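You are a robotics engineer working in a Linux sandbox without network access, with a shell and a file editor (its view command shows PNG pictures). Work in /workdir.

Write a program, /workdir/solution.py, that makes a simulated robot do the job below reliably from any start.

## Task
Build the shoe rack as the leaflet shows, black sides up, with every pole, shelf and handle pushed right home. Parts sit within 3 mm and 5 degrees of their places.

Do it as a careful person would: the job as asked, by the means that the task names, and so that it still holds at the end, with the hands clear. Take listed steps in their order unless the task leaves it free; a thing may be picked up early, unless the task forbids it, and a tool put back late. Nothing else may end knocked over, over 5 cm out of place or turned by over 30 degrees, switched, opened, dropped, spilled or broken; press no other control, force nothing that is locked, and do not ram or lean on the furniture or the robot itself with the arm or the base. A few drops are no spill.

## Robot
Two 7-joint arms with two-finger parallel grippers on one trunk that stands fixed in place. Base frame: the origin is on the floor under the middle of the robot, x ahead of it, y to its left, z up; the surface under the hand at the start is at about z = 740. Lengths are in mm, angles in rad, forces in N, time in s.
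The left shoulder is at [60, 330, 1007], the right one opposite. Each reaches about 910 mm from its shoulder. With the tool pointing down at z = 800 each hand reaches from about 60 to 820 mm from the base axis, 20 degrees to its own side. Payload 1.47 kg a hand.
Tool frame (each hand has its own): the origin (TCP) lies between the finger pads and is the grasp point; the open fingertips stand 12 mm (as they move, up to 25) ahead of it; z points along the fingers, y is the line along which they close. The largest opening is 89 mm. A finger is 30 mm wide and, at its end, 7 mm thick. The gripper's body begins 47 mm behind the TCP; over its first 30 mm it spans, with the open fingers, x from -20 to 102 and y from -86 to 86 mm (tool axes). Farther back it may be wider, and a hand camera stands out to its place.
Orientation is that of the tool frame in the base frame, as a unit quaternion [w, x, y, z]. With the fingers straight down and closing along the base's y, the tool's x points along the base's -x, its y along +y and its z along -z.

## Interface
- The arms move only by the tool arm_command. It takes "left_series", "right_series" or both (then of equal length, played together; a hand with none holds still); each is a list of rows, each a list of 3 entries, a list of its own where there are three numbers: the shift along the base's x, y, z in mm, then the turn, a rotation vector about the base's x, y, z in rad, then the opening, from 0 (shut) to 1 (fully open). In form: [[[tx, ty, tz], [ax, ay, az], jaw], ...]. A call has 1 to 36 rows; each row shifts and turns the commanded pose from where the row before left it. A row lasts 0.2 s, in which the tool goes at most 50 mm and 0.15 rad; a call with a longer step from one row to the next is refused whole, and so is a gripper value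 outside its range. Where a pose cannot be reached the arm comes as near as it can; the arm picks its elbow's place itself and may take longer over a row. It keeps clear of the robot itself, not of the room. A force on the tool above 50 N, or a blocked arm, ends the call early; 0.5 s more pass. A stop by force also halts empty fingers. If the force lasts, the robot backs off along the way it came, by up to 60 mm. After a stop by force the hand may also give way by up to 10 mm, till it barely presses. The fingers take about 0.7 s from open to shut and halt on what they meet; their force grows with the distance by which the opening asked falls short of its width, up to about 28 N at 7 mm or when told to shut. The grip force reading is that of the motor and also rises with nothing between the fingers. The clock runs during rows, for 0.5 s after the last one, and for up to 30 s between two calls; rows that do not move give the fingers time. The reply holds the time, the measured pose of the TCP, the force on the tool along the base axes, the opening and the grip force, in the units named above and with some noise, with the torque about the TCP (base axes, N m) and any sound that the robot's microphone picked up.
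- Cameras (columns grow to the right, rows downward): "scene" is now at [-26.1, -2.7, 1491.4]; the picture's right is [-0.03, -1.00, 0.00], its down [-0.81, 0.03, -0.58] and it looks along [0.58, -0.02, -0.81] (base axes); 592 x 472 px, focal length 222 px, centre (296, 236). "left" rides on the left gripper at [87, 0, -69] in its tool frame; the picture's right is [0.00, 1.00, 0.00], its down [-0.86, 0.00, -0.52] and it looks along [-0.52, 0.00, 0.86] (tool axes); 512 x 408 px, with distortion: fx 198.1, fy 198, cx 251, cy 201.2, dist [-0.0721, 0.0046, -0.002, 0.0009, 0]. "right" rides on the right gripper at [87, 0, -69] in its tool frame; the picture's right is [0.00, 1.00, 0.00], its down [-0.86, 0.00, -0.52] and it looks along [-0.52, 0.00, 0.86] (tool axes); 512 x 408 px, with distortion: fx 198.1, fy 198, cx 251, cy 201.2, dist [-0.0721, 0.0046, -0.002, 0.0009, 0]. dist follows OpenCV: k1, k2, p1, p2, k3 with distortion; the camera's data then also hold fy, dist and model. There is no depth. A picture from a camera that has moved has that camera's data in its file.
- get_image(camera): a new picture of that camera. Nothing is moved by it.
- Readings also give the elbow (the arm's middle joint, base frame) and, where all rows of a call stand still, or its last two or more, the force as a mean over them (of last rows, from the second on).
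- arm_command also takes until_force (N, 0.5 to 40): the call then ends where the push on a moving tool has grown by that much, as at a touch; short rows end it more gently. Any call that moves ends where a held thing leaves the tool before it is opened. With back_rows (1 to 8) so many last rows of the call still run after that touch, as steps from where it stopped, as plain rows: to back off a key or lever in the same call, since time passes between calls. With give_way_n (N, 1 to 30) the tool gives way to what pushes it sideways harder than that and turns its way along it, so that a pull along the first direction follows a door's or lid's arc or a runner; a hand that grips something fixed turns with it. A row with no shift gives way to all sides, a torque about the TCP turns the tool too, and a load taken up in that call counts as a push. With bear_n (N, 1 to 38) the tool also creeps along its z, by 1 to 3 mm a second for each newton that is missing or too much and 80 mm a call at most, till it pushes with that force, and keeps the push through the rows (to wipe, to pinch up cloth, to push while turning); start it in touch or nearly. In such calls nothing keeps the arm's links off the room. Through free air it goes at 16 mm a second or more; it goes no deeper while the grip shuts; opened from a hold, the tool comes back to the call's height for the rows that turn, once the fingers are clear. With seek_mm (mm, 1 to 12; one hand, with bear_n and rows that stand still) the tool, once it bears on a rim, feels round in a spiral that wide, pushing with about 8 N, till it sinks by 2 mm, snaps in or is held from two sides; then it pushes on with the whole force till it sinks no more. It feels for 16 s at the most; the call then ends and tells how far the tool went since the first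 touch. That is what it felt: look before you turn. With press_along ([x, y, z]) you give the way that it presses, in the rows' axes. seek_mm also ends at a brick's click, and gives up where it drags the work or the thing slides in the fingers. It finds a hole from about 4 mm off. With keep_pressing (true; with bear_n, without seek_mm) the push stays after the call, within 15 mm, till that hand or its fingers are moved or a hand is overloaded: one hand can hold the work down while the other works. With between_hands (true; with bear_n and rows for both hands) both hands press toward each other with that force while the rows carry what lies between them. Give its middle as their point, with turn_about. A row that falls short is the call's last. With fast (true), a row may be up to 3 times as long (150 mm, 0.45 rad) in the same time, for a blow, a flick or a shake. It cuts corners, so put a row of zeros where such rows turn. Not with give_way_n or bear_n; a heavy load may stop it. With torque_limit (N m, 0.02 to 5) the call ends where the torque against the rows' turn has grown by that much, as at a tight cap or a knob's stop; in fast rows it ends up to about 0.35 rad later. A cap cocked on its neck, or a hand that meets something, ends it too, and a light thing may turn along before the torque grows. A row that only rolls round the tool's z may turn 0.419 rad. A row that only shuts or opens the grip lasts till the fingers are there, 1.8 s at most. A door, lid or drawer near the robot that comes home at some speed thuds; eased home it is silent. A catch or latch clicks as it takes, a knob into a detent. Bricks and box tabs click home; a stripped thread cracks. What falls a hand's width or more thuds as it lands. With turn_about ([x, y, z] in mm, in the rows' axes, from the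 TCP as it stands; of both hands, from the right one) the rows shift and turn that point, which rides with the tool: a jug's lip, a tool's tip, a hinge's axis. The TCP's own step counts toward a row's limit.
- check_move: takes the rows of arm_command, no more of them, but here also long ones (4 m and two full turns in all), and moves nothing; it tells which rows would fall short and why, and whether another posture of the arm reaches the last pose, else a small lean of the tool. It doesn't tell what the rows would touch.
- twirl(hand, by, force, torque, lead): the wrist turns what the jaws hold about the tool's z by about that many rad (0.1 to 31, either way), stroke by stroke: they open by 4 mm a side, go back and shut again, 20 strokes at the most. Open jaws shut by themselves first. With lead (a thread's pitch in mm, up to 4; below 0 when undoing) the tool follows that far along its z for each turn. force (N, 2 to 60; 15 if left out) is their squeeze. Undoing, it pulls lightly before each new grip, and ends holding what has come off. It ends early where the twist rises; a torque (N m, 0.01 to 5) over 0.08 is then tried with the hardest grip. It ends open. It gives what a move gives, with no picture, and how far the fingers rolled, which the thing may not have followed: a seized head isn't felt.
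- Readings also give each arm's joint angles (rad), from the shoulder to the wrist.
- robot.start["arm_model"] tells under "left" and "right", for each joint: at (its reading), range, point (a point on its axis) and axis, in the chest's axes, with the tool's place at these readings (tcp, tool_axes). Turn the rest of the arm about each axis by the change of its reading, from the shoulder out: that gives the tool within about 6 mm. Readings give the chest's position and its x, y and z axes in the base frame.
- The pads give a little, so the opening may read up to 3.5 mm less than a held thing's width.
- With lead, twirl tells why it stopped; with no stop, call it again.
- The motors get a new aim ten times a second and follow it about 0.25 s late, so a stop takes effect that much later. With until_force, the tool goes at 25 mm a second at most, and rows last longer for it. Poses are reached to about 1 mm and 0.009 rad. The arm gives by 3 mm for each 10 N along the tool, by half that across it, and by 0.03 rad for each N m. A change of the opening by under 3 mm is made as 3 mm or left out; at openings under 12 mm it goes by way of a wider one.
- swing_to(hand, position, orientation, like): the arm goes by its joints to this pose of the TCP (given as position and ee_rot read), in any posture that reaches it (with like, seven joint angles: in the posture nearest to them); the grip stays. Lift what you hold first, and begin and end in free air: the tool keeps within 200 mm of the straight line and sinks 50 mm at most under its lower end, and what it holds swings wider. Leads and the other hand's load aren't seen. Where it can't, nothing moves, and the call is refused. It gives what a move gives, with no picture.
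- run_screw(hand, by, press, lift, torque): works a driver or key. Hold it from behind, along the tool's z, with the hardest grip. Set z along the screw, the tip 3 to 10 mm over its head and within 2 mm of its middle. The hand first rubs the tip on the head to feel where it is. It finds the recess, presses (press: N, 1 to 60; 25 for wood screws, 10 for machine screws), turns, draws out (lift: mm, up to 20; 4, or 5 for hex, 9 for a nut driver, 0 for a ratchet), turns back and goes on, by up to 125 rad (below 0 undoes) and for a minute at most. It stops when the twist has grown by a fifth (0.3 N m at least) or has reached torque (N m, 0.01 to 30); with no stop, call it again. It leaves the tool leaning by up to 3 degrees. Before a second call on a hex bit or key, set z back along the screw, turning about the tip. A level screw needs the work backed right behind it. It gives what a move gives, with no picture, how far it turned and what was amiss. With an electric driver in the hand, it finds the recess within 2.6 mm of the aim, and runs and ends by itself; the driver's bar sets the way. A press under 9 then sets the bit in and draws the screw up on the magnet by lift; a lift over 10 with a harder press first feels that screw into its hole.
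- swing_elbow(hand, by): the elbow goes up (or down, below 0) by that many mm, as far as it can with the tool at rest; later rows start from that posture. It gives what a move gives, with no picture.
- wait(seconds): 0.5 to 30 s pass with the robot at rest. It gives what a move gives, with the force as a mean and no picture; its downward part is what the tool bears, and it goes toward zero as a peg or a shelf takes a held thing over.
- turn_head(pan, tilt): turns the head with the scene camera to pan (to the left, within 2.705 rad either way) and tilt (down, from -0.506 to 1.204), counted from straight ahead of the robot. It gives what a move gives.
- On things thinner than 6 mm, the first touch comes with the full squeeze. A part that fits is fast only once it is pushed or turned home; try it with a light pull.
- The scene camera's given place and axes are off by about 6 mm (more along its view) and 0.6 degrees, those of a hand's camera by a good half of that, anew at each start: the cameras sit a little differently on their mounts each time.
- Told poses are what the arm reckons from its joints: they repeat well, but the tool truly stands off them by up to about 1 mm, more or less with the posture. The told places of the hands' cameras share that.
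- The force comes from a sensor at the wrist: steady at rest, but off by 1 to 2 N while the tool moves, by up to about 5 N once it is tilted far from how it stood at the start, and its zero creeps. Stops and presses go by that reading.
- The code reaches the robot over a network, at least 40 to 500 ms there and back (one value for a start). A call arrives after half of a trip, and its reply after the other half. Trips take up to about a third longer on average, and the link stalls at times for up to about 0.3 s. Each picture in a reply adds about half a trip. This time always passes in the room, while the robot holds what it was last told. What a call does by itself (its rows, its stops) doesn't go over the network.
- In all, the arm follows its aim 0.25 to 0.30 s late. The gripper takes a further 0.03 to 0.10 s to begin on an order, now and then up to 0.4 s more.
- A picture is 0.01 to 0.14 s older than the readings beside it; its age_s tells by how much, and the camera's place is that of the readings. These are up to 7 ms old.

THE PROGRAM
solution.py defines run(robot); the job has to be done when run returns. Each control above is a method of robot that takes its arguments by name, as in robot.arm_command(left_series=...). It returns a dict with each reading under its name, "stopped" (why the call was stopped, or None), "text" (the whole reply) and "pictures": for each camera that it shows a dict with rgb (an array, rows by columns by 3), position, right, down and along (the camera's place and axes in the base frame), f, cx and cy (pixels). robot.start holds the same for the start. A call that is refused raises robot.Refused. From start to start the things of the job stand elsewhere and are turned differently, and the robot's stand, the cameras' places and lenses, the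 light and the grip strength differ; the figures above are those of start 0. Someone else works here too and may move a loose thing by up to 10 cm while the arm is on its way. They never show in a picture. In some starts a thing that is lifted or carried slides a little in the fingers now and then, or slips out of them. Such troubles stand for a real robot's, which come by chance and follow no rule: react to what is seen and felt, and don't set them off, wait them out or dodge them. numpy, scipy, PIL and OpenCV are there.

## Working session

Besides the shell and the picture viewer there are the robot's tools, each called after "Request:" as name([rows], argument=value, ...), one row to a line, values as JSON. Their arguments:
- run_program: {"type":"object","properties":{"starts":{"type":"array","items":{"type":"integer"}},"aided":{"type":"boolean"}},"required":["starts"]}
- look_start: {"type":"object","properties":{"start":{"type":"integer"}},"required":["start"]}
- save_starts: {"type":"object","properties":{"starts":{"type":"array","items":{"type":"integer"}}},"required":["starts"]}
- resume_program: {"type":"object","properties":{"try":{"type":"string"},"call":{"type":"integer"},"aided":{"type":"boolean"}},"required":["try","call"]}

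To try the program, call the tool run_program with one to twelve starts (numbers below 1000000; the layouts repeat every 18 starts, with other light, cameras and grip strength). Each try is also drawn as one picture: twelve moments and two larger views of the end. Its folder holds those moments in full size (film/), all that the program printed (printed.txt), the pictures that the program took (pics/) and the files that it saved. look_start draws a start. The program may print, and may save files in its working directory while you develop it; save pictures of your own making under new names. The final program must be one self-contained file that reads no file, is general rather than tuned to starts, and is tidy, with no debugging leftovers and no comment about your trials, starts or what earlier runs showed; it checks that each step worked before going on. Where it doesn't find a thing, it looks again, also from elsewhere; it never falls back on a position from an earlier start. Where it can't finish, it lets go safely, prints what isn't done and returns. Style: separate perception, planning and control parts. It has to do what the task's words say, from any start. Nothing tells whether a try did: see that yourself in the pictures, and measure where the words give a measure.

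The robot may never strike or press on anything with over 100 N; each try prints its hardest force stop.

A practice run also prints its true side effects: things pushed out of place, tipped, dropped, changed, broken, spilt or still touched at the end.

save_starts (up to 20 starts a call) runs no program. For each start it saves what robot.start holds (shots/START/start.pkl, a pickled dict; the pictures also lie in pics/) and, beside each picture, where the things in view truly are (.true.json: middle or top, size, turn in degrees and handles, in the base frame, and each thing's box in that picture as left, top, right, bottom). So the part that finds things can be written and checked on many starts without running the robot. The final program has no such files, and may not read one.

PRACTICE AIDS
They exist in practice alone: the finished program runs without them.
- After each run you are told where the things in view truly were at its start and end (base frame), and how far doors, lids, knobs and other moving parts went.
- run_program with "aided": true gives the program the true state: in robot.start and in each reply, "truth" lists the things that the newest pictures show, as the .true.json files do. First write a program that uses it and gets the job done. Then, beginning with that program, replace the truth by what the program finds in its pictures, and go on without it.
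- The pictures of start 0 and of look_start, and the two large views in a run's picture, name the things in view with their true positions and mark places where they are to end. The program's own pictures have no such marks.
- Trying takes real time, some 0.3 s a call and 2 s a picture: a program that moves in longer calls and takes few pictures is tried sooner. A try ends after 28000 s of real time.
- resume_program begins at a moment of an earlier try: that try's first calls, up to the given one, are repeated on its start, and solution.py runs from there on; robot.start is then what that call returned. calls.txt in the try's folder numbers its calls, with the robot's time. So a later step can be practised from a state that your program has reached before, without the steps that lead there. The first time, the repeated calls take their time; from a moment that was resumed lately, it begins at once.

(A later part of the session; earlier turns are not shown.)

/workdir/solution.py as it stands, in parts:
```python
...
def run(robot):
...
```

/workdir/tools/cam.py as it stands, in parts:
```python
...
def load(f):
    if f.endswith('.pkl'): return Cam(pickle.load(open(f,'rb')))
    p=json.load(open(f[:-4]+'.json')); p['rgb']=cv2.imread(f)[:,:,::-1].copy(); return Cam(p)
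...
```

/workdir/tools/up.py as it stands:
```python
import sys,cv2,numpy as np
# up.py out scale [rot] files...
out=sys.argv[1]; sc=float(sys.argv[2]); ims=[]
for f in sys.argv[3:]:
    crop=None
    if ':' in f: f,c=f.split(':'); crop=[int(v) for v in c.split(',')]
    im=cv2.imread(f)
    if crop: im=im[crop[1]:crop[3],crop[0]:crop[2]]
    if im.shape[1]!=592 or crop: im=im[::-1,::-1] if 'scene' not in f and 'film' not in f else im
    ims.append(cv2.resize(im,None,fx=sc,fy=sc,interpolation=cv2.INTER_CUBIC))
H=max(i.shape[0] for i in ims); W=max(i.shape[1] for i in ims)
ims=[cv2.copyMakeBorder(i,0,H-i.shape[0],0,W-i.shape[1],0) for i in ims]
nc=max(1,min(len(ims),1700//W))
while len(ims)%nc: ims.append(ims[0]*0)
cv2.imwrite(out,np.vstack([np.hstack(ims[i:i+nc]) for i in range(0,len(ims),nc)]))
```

View /workdir/tmp/a.png

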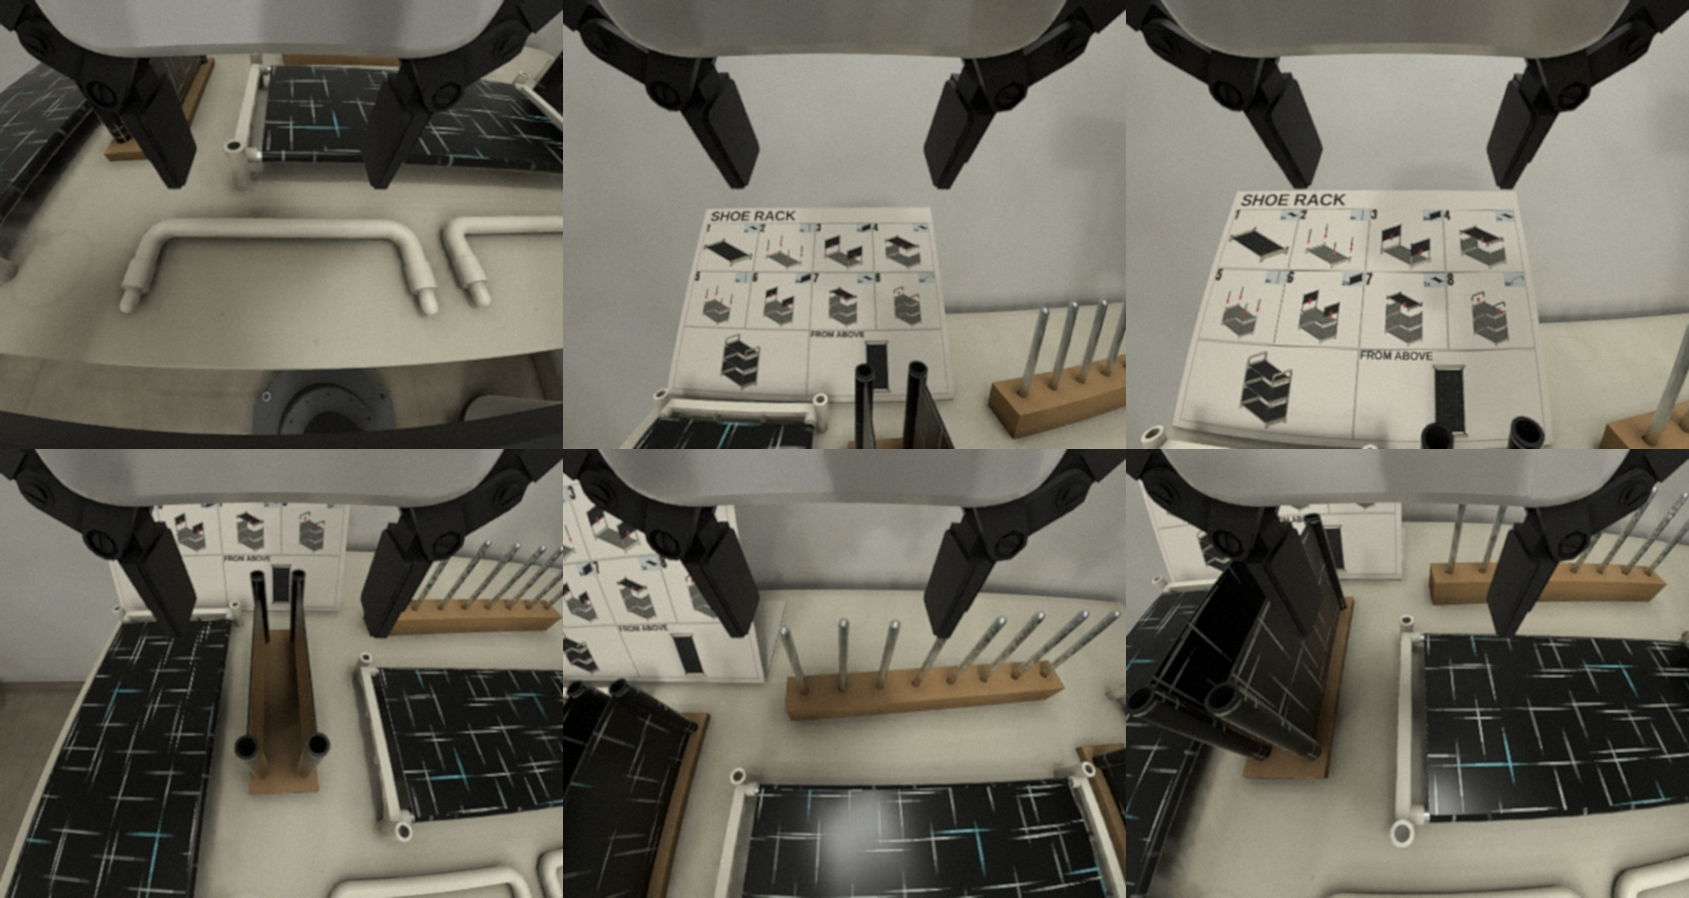

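View /workdir/tmp/b.png

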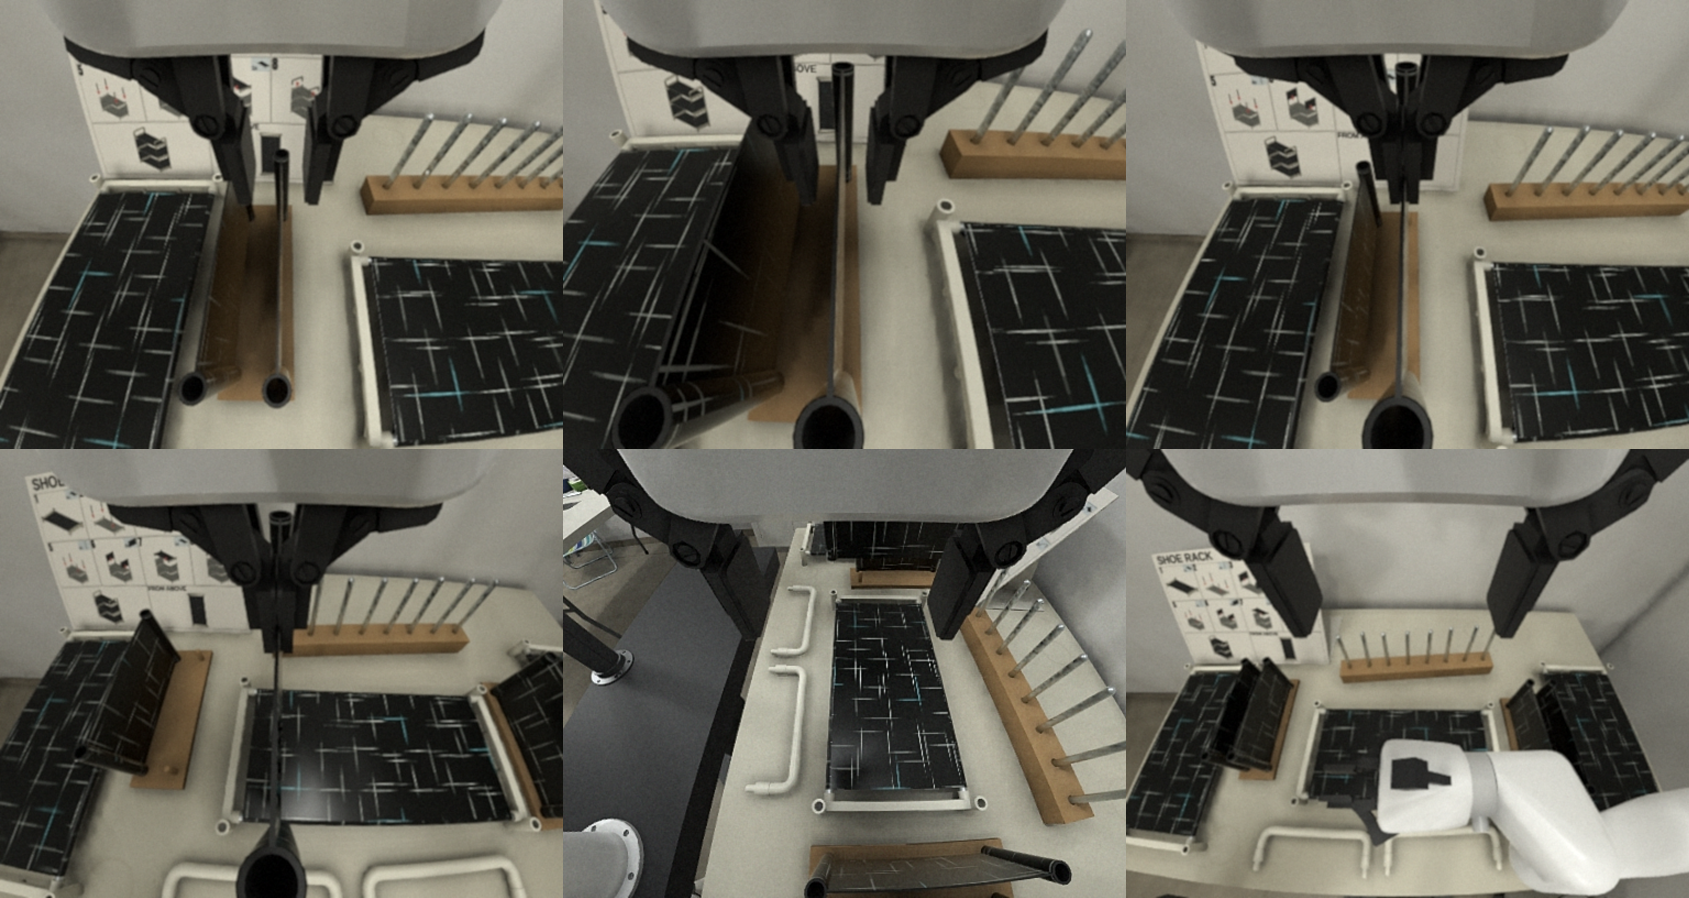

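View /workdir/tmp/c.png

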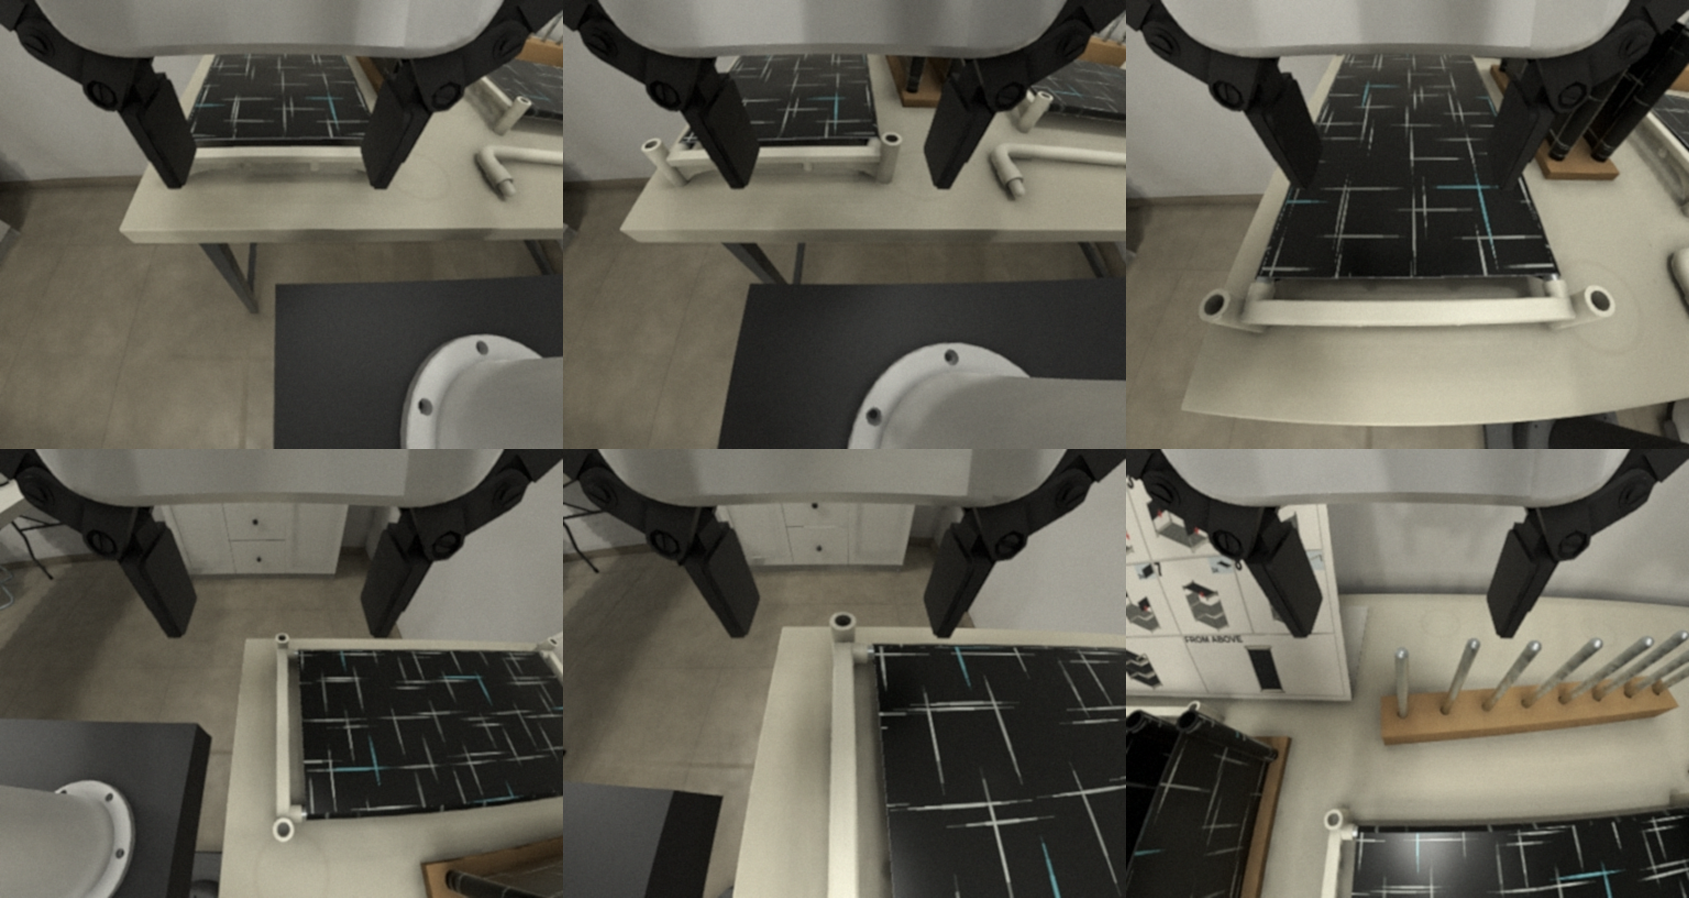

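```bash
cd /workdir; python3 tools/up.py tmp/a.png 1.4 runs/003_start0/scene0.png shots/7/pics/000_scene.png; python3 tools/up.py tmp/b.png 1.1 runs/007_start0/{a0,b0,c0,d0,e0,f0}.png; python3 - <<'E'
import pickle
d=pickle.load(open('shots/0/start.pkl','rb'))
print(d.keys()); print({k:v for k,v in d['pictures']['left'].items() if k!='rgb'}); print({k:v for k,v in d['pictures']['scene'].items() if k!='rgb'}); print(d['arm_model']['left'])
E
cat runs/007_start0/printed.txt | cut -c1-200 | head -40
```

```text
dict_keys(['stopped', 'text', 'clock', 'left_position', 'left_ee_rot', 'left_contact_force', 'left_wrist_torque', 'left_opening', 'left_finger_force', 'left_joint angles', 'left_elbow', 'right_position', 'right_ee_rot', 'right_contact_force', 'right_wrist_torque', 'right_opening', 'right_finger_force', 'right_joint angles', 'right_elbow', 'chest position', 'chest axes', 'head pan, tilt', 'pictures', 'arm_model'])
{'position': array([ 340. ,  184.6, 1113.3]), 'right': array([-2.6e-03,  1.0e+00, -5.0e-04]), 'down': array([0.8553, 0.0025, 0.5181]), 'along': array([ 0.5181,  0.001 , -0.8553]), 'f': 198.1, 'cx': 251.0, 'cy': 201.2, 'fy': 198.0, 'dist': array([-0.0721,  0.0046, -0.002 ,  0.0009,  0.    ]), 'model': 'radial', 'age_s': 0.031}
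{'position': array([ -26.1,   -2.7, 1491.4]), 'right': array([-0.0348, -0.9994,  0.    ]), 'down': array([-0.8142,  0.0284, -0.5799]), 'along': array([ 0.5796, -0.0202, -0.8147]), 'f': 221.9, 'cx': 296.0, 'cy': 236.0, 'age_s': 0.039}
{'at': [0.68242, -0.30299, -0.2618, 2.11988, -0.07994, 1.31563, -2.68763], 'range': [[-3.05433, 3.05433], [-2.02458, 2.05949], [-3.05433, 3.05433], [-0.05236, 3.15905], [-3.05433, 3.05433], [-1.65806, 3.10669], [-3.05433, 3.05433]], 'point': [[60.0, 330.0, 0.0], [60.0, 330.0, 0.0], [-7.8, 385.1, 279.7], [38.3, 365.2, 294.8], [356.6, 217.4, 283.1], [356.6, 217.4, 283.1], [425.0, 184.2, 186.2]], 'axis': [[0.0, 0.0, -1.0], [0.6307, 0.776, 0.0], [0.2315, -0.1882, -0.9545], [0.4174, 0.9054, -0.0772], [-0.8704, 0.4228, 0.2523], [0.437, 0.8995, 0.0], [-0.0001, 0.0, 1.0]], 'slides': [False, False, False, False, False, False, False], 'tcp': [425.0, 184.2, 36.4], 'tool_axes': [[-1.0, -0.0018, -0.0001], [-0.0018, 1.0, 0.0], [0.0001, 0.0, -1.0]]}
right to [ 300 -500 1100] at [ 300.5 -499.9 1099.5] rerr 0.0 F [0.0, 0.1, 0.1] T [-0.01, 0.01, 0.0] open 88.9 0.0 t 3.0
left to [ 667  102 1050] at [ 667.3  102.1 1051.4] rerr 0.005 F [-0.2, 0.1, 0.2] T [-0.01, -0.02, 0.0] open 35.5 0.1 t 5.8
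left to [667 102 940] at [667.  102.2 940.6] rerr 0.002 F [-0.3, 0.3, 0.2] T [-0.05, -0.05, 0.01] open 35.5 0.0 t 7.2
left to [667 102 890] at [667.2 102.3 890.7] rerr 0.005 F [0.0, 0.3, 0.1] T [-0.05, 0.01, 0.0] open 35.5 0.2 t 8.9
left grip 10.1 27.8 F [-0.6, 2.5, 2.0]
left to [ 667  102 1000] at [ 667.2  102.2 1000.1] rerr 0.005 F [0.0, 0.3, 0.3] T [-0.05, 0.01, -0.01] open 10.1 27.6 t 13.6
    steel pole [667.0, 101.0, 934.0] -86.0 1 [855.0, 1013.0]
left to [ 562.5  166.5 1000. ] at [ 563.4  167.  1000.5] rerr 0.005 F [-0.3, 0.2, -0.1] T [-0.02, -0.05, 0.0] open 10.1 27.9 t 16.0
left to [562.5 166.5 936. ] at [564.1 167.  936.7] rerr 0.005 F [-0.4, 0.4, 0.0] T [-0.06, -0.06, -0.01] open 10.1 27.8 t 17.1
    cloth shelf [461.0, -37.0, 763.0] -90.0 0 [740.0, 786.0]
    steel pole [564.0, 166.0, 871.0] -86.0 1 [792.0, 950.0]
left to [562.5 166.5 932. ] at [563.9 166.9 932.5] rerr 0.005 F [0.1, 0.3, 0.2] T [-0.05, 0.01, 0.0] open 10.1 27.5 t 18.2
left to [562.5 166.5 930. ] at [563.6 167.1 930.4] rerr 0.005 F [-0.1, 0.3, 0.2] T [-0.04, -0.01, 0.0] open 10.1 27.5 t 19.0
left to [562.5 166.5 928. ] at [563.8 167.  928. ] rerr 0.005 F [0.0, 0.0, 0.2] T [-0.01, 0.02, 0.0] open 10.1 28.6 t 19.8
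left to [562.5 166.5 926. ] at [563.7 166.8 926.1] rerr 0.003 F [-0.2, 0.1, 0.1] T [-0.06, -0.01, 0.01] open 10.1 27.9 t 20.6
left to [562.5 166.5 924. ] at [562.8 167.1 924.2] rerr 0.006 F [0.2, 0.3, 0.7] T [-0.04, -0.03, 0.01] open 10.1 27.7 t 22.2
left to [562.5 166.5 922. ] at [563.1 167.  924.2] rerr 0.004 F [-0.6, 0.6, 3.8] T [-0.01, 0.07, 0.0] open 10.1 28.2 t 23.0
left to [562.5 166.5 920. ] at [563.9 166.8 923.8] rerr 0.004 F [-0.8, 0.8, 6.6] T [0.01, 0.14, 0.01] open 10.1 28.0 t 23.9
left to [562.5 166.5 918. ] at [564.2 166.7 923.6] rerr 0.007 F [-0.8, 0.7, 9.2] T [0.09, 0.13, 0.0] open 10.1 27.9 t 24.7
left to [562.5 166.5 916. ] at [565.  166.3 923.7] rerr 0.007 F [-0.9, 1.0, 11.6] T [0.11, 0.11, 0.0] open 10.1 27.7 t 25.5
left to [562.5 166.5 914. ] at [565.3 166.1 923.5] rerr 0.009 F [-0.7, 1.0, 13.2] T [0.14, 0.12, 0.0] open 10.1 27.9 t 26.3
left to [562.5 166.5 912. ] at [565.3 166.  923.2] rerr 0.013 F [-0.8, 1.3, 15.8] T [0.17, 0.09, 0.0] open 10.1 27.0 t 27.1
left to [562.5 166.5 910. ] at [566.4 166.4 922.2] rerr 0.015 F [-0.6, 1.3, 17.5] T [0.16, 0.06, 0.0] open 10.1 27.4 t 27.9
left to [562.5 166.5 908. ] at [566.6 165.9 920.4] rerr 0.017 F [-0.4, 1.7, 17.4] T [0.15, 0.03, -0.01] open 10.1 27.3 t 28.7
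left to [562.5 166.5 906. ] at [566.5 166.6 918.8] rerr 0.017 F [-0.3, 1.5, 17.4] T [0.09, 0.03, -0.01] open 10.1 27.6 t 29.5
left to [562.5 166.5 904. ] at [566.9 166.1 916.6] rerr 0.016 F [-0.6, 1.9, 17.4] T [0.14, 0.02, 0.0] open 10.1 26.6 t 30.4
left to [562.5 166.5 902. ] at [566.9 166.2 915.9] rerr 0.017 F [-0.8, 1.9, 19.8] T [0.14, 0.0, -0.01] open 10.1 28.3 t 31.2
left to [562.5 166.5 900. ] at [568.4 166.3 915.2] rerr 0.021 F [-0.7, 1.6, 21.7] T [0.14, 0.0, 0.0] open 10.1 27.9 t 32.0
    cloth shelf [461.0, -36.0, 763.0] -90.0 0 [740.0, 786.0]
    steel pole [566.0, 166.0, 850.0] -88.0 2 [770.0, 929.0]
left to [568.4 166.3 915.2] at [568.7 166.3 915.1] rerr 0.003 F [-0.4, 0.4, -0.3] T [-0.02, -0.13, -0.02] open 10.1 28.2 t 33.0
left grip 35.5 0.2 F [-0.2, 0.1, 0.3]
left to [ 562.5  166.5 1000. ] at [ 562.2  166.7 1000.1] rerr 0.004 F [-0.2, -0.1, 0.2] T [0.0, -0.02, -0.01] open 35.5 0.0 t 35.6
    cloth shelf [461.0, -36.0, 763.0] -90.0 0 [740.0, 786.0]
    steel pole [565.0, 166.0, 850.0] -88.0 0 [771.0, 929.0]
left to [ 674   52 1050] at [ 663.2   62.6 1044.6] rerr 0.004 F [0.0, 0.0, 0.0] T [-0.01, -0.01, 0.0] open 35.5 0.0 t 37.5
left to [674  52 940] at [662.8  64.1 934.4] rerr 0.003 F [-0.1, 0.2, -0.4] T [-0.02, -0.02, 0.0] open 35.5 0.0 t 39.0
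left to [674  52 890] at [663.3  64.  885.1] rerr 0.004 F [-0.2, 0.4, 0.2] T [-0.07, -0.03, -0.01] open 35.5 0.0 t 40.7
left grip 10.1 27.9 F [-0.5, -1.7, 1.8]
left to [ 674   52 1000] at [662.5  63.8 994. ] rerr 0.003 F [-0.5, 0.0, -0.2] T [0.0, -0.08, 0.0] open 10.1 28.5 t 44.4
```

View /workdir/tmp/a.png

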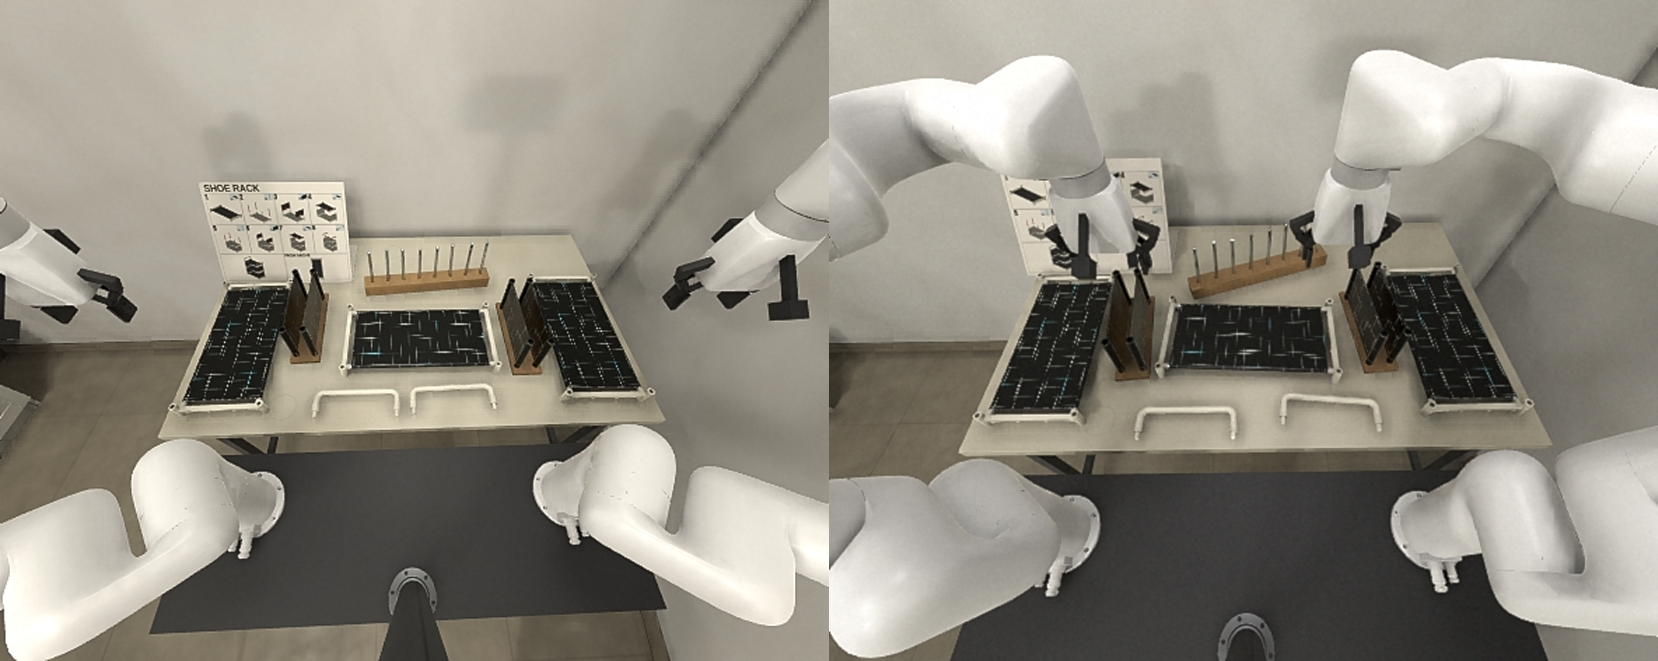

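View /workdir/tmp/b.png

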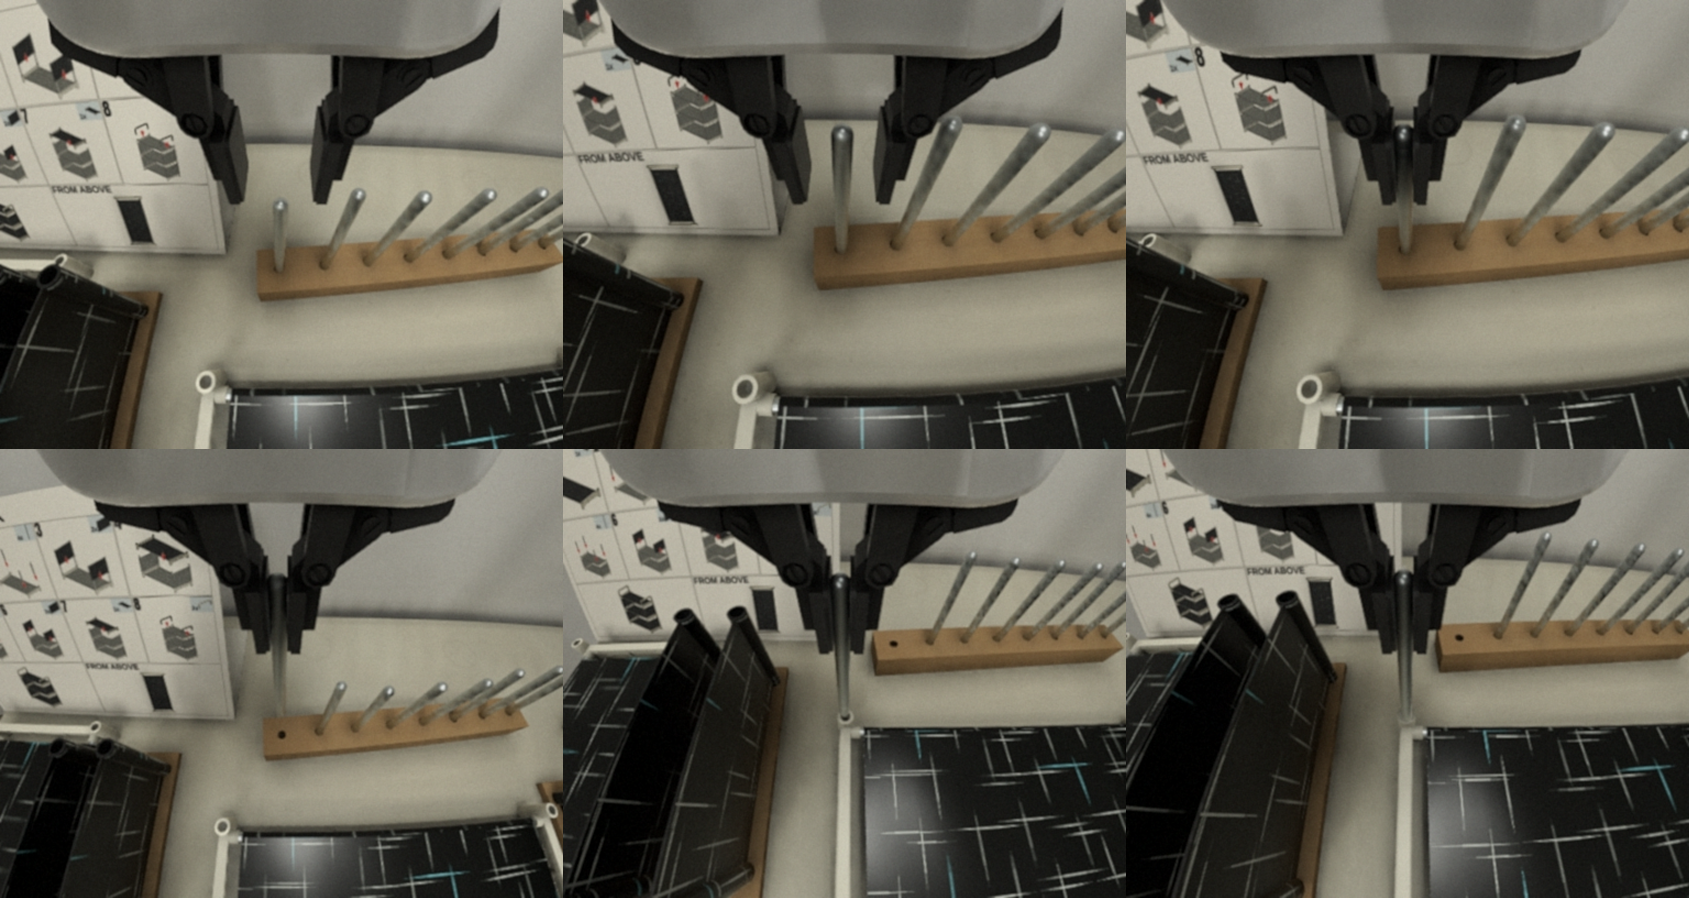

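```bash
cd /workdir; python3 tools/up.py tmp/b.png 3.5 runs/007_start0/{b0,c0,d0,e0,f0,d1,e1}.png:220,120,286,320 runs/008_start0/{c0,e0,f0,g0,c1,e1,h1}.png:220,120,286,320 2>&1 | tail -1; python3 - <<'E'
import subprocess
fs=['runs/007_start0/%s.png:220,130,286,310'%n for n in 'b0 c0 d0 e0 f0 d1 e1'.split()]+['runs/008_start0/%s.png:220,130,286,310'%n for n in 'c0 e0 f0 g0 c1 e1 h1'.split()]
subprocess.run(['python3','tools/up.py','tmp/b.png','3.6']+fs)
E
```

```text
(no output)
```

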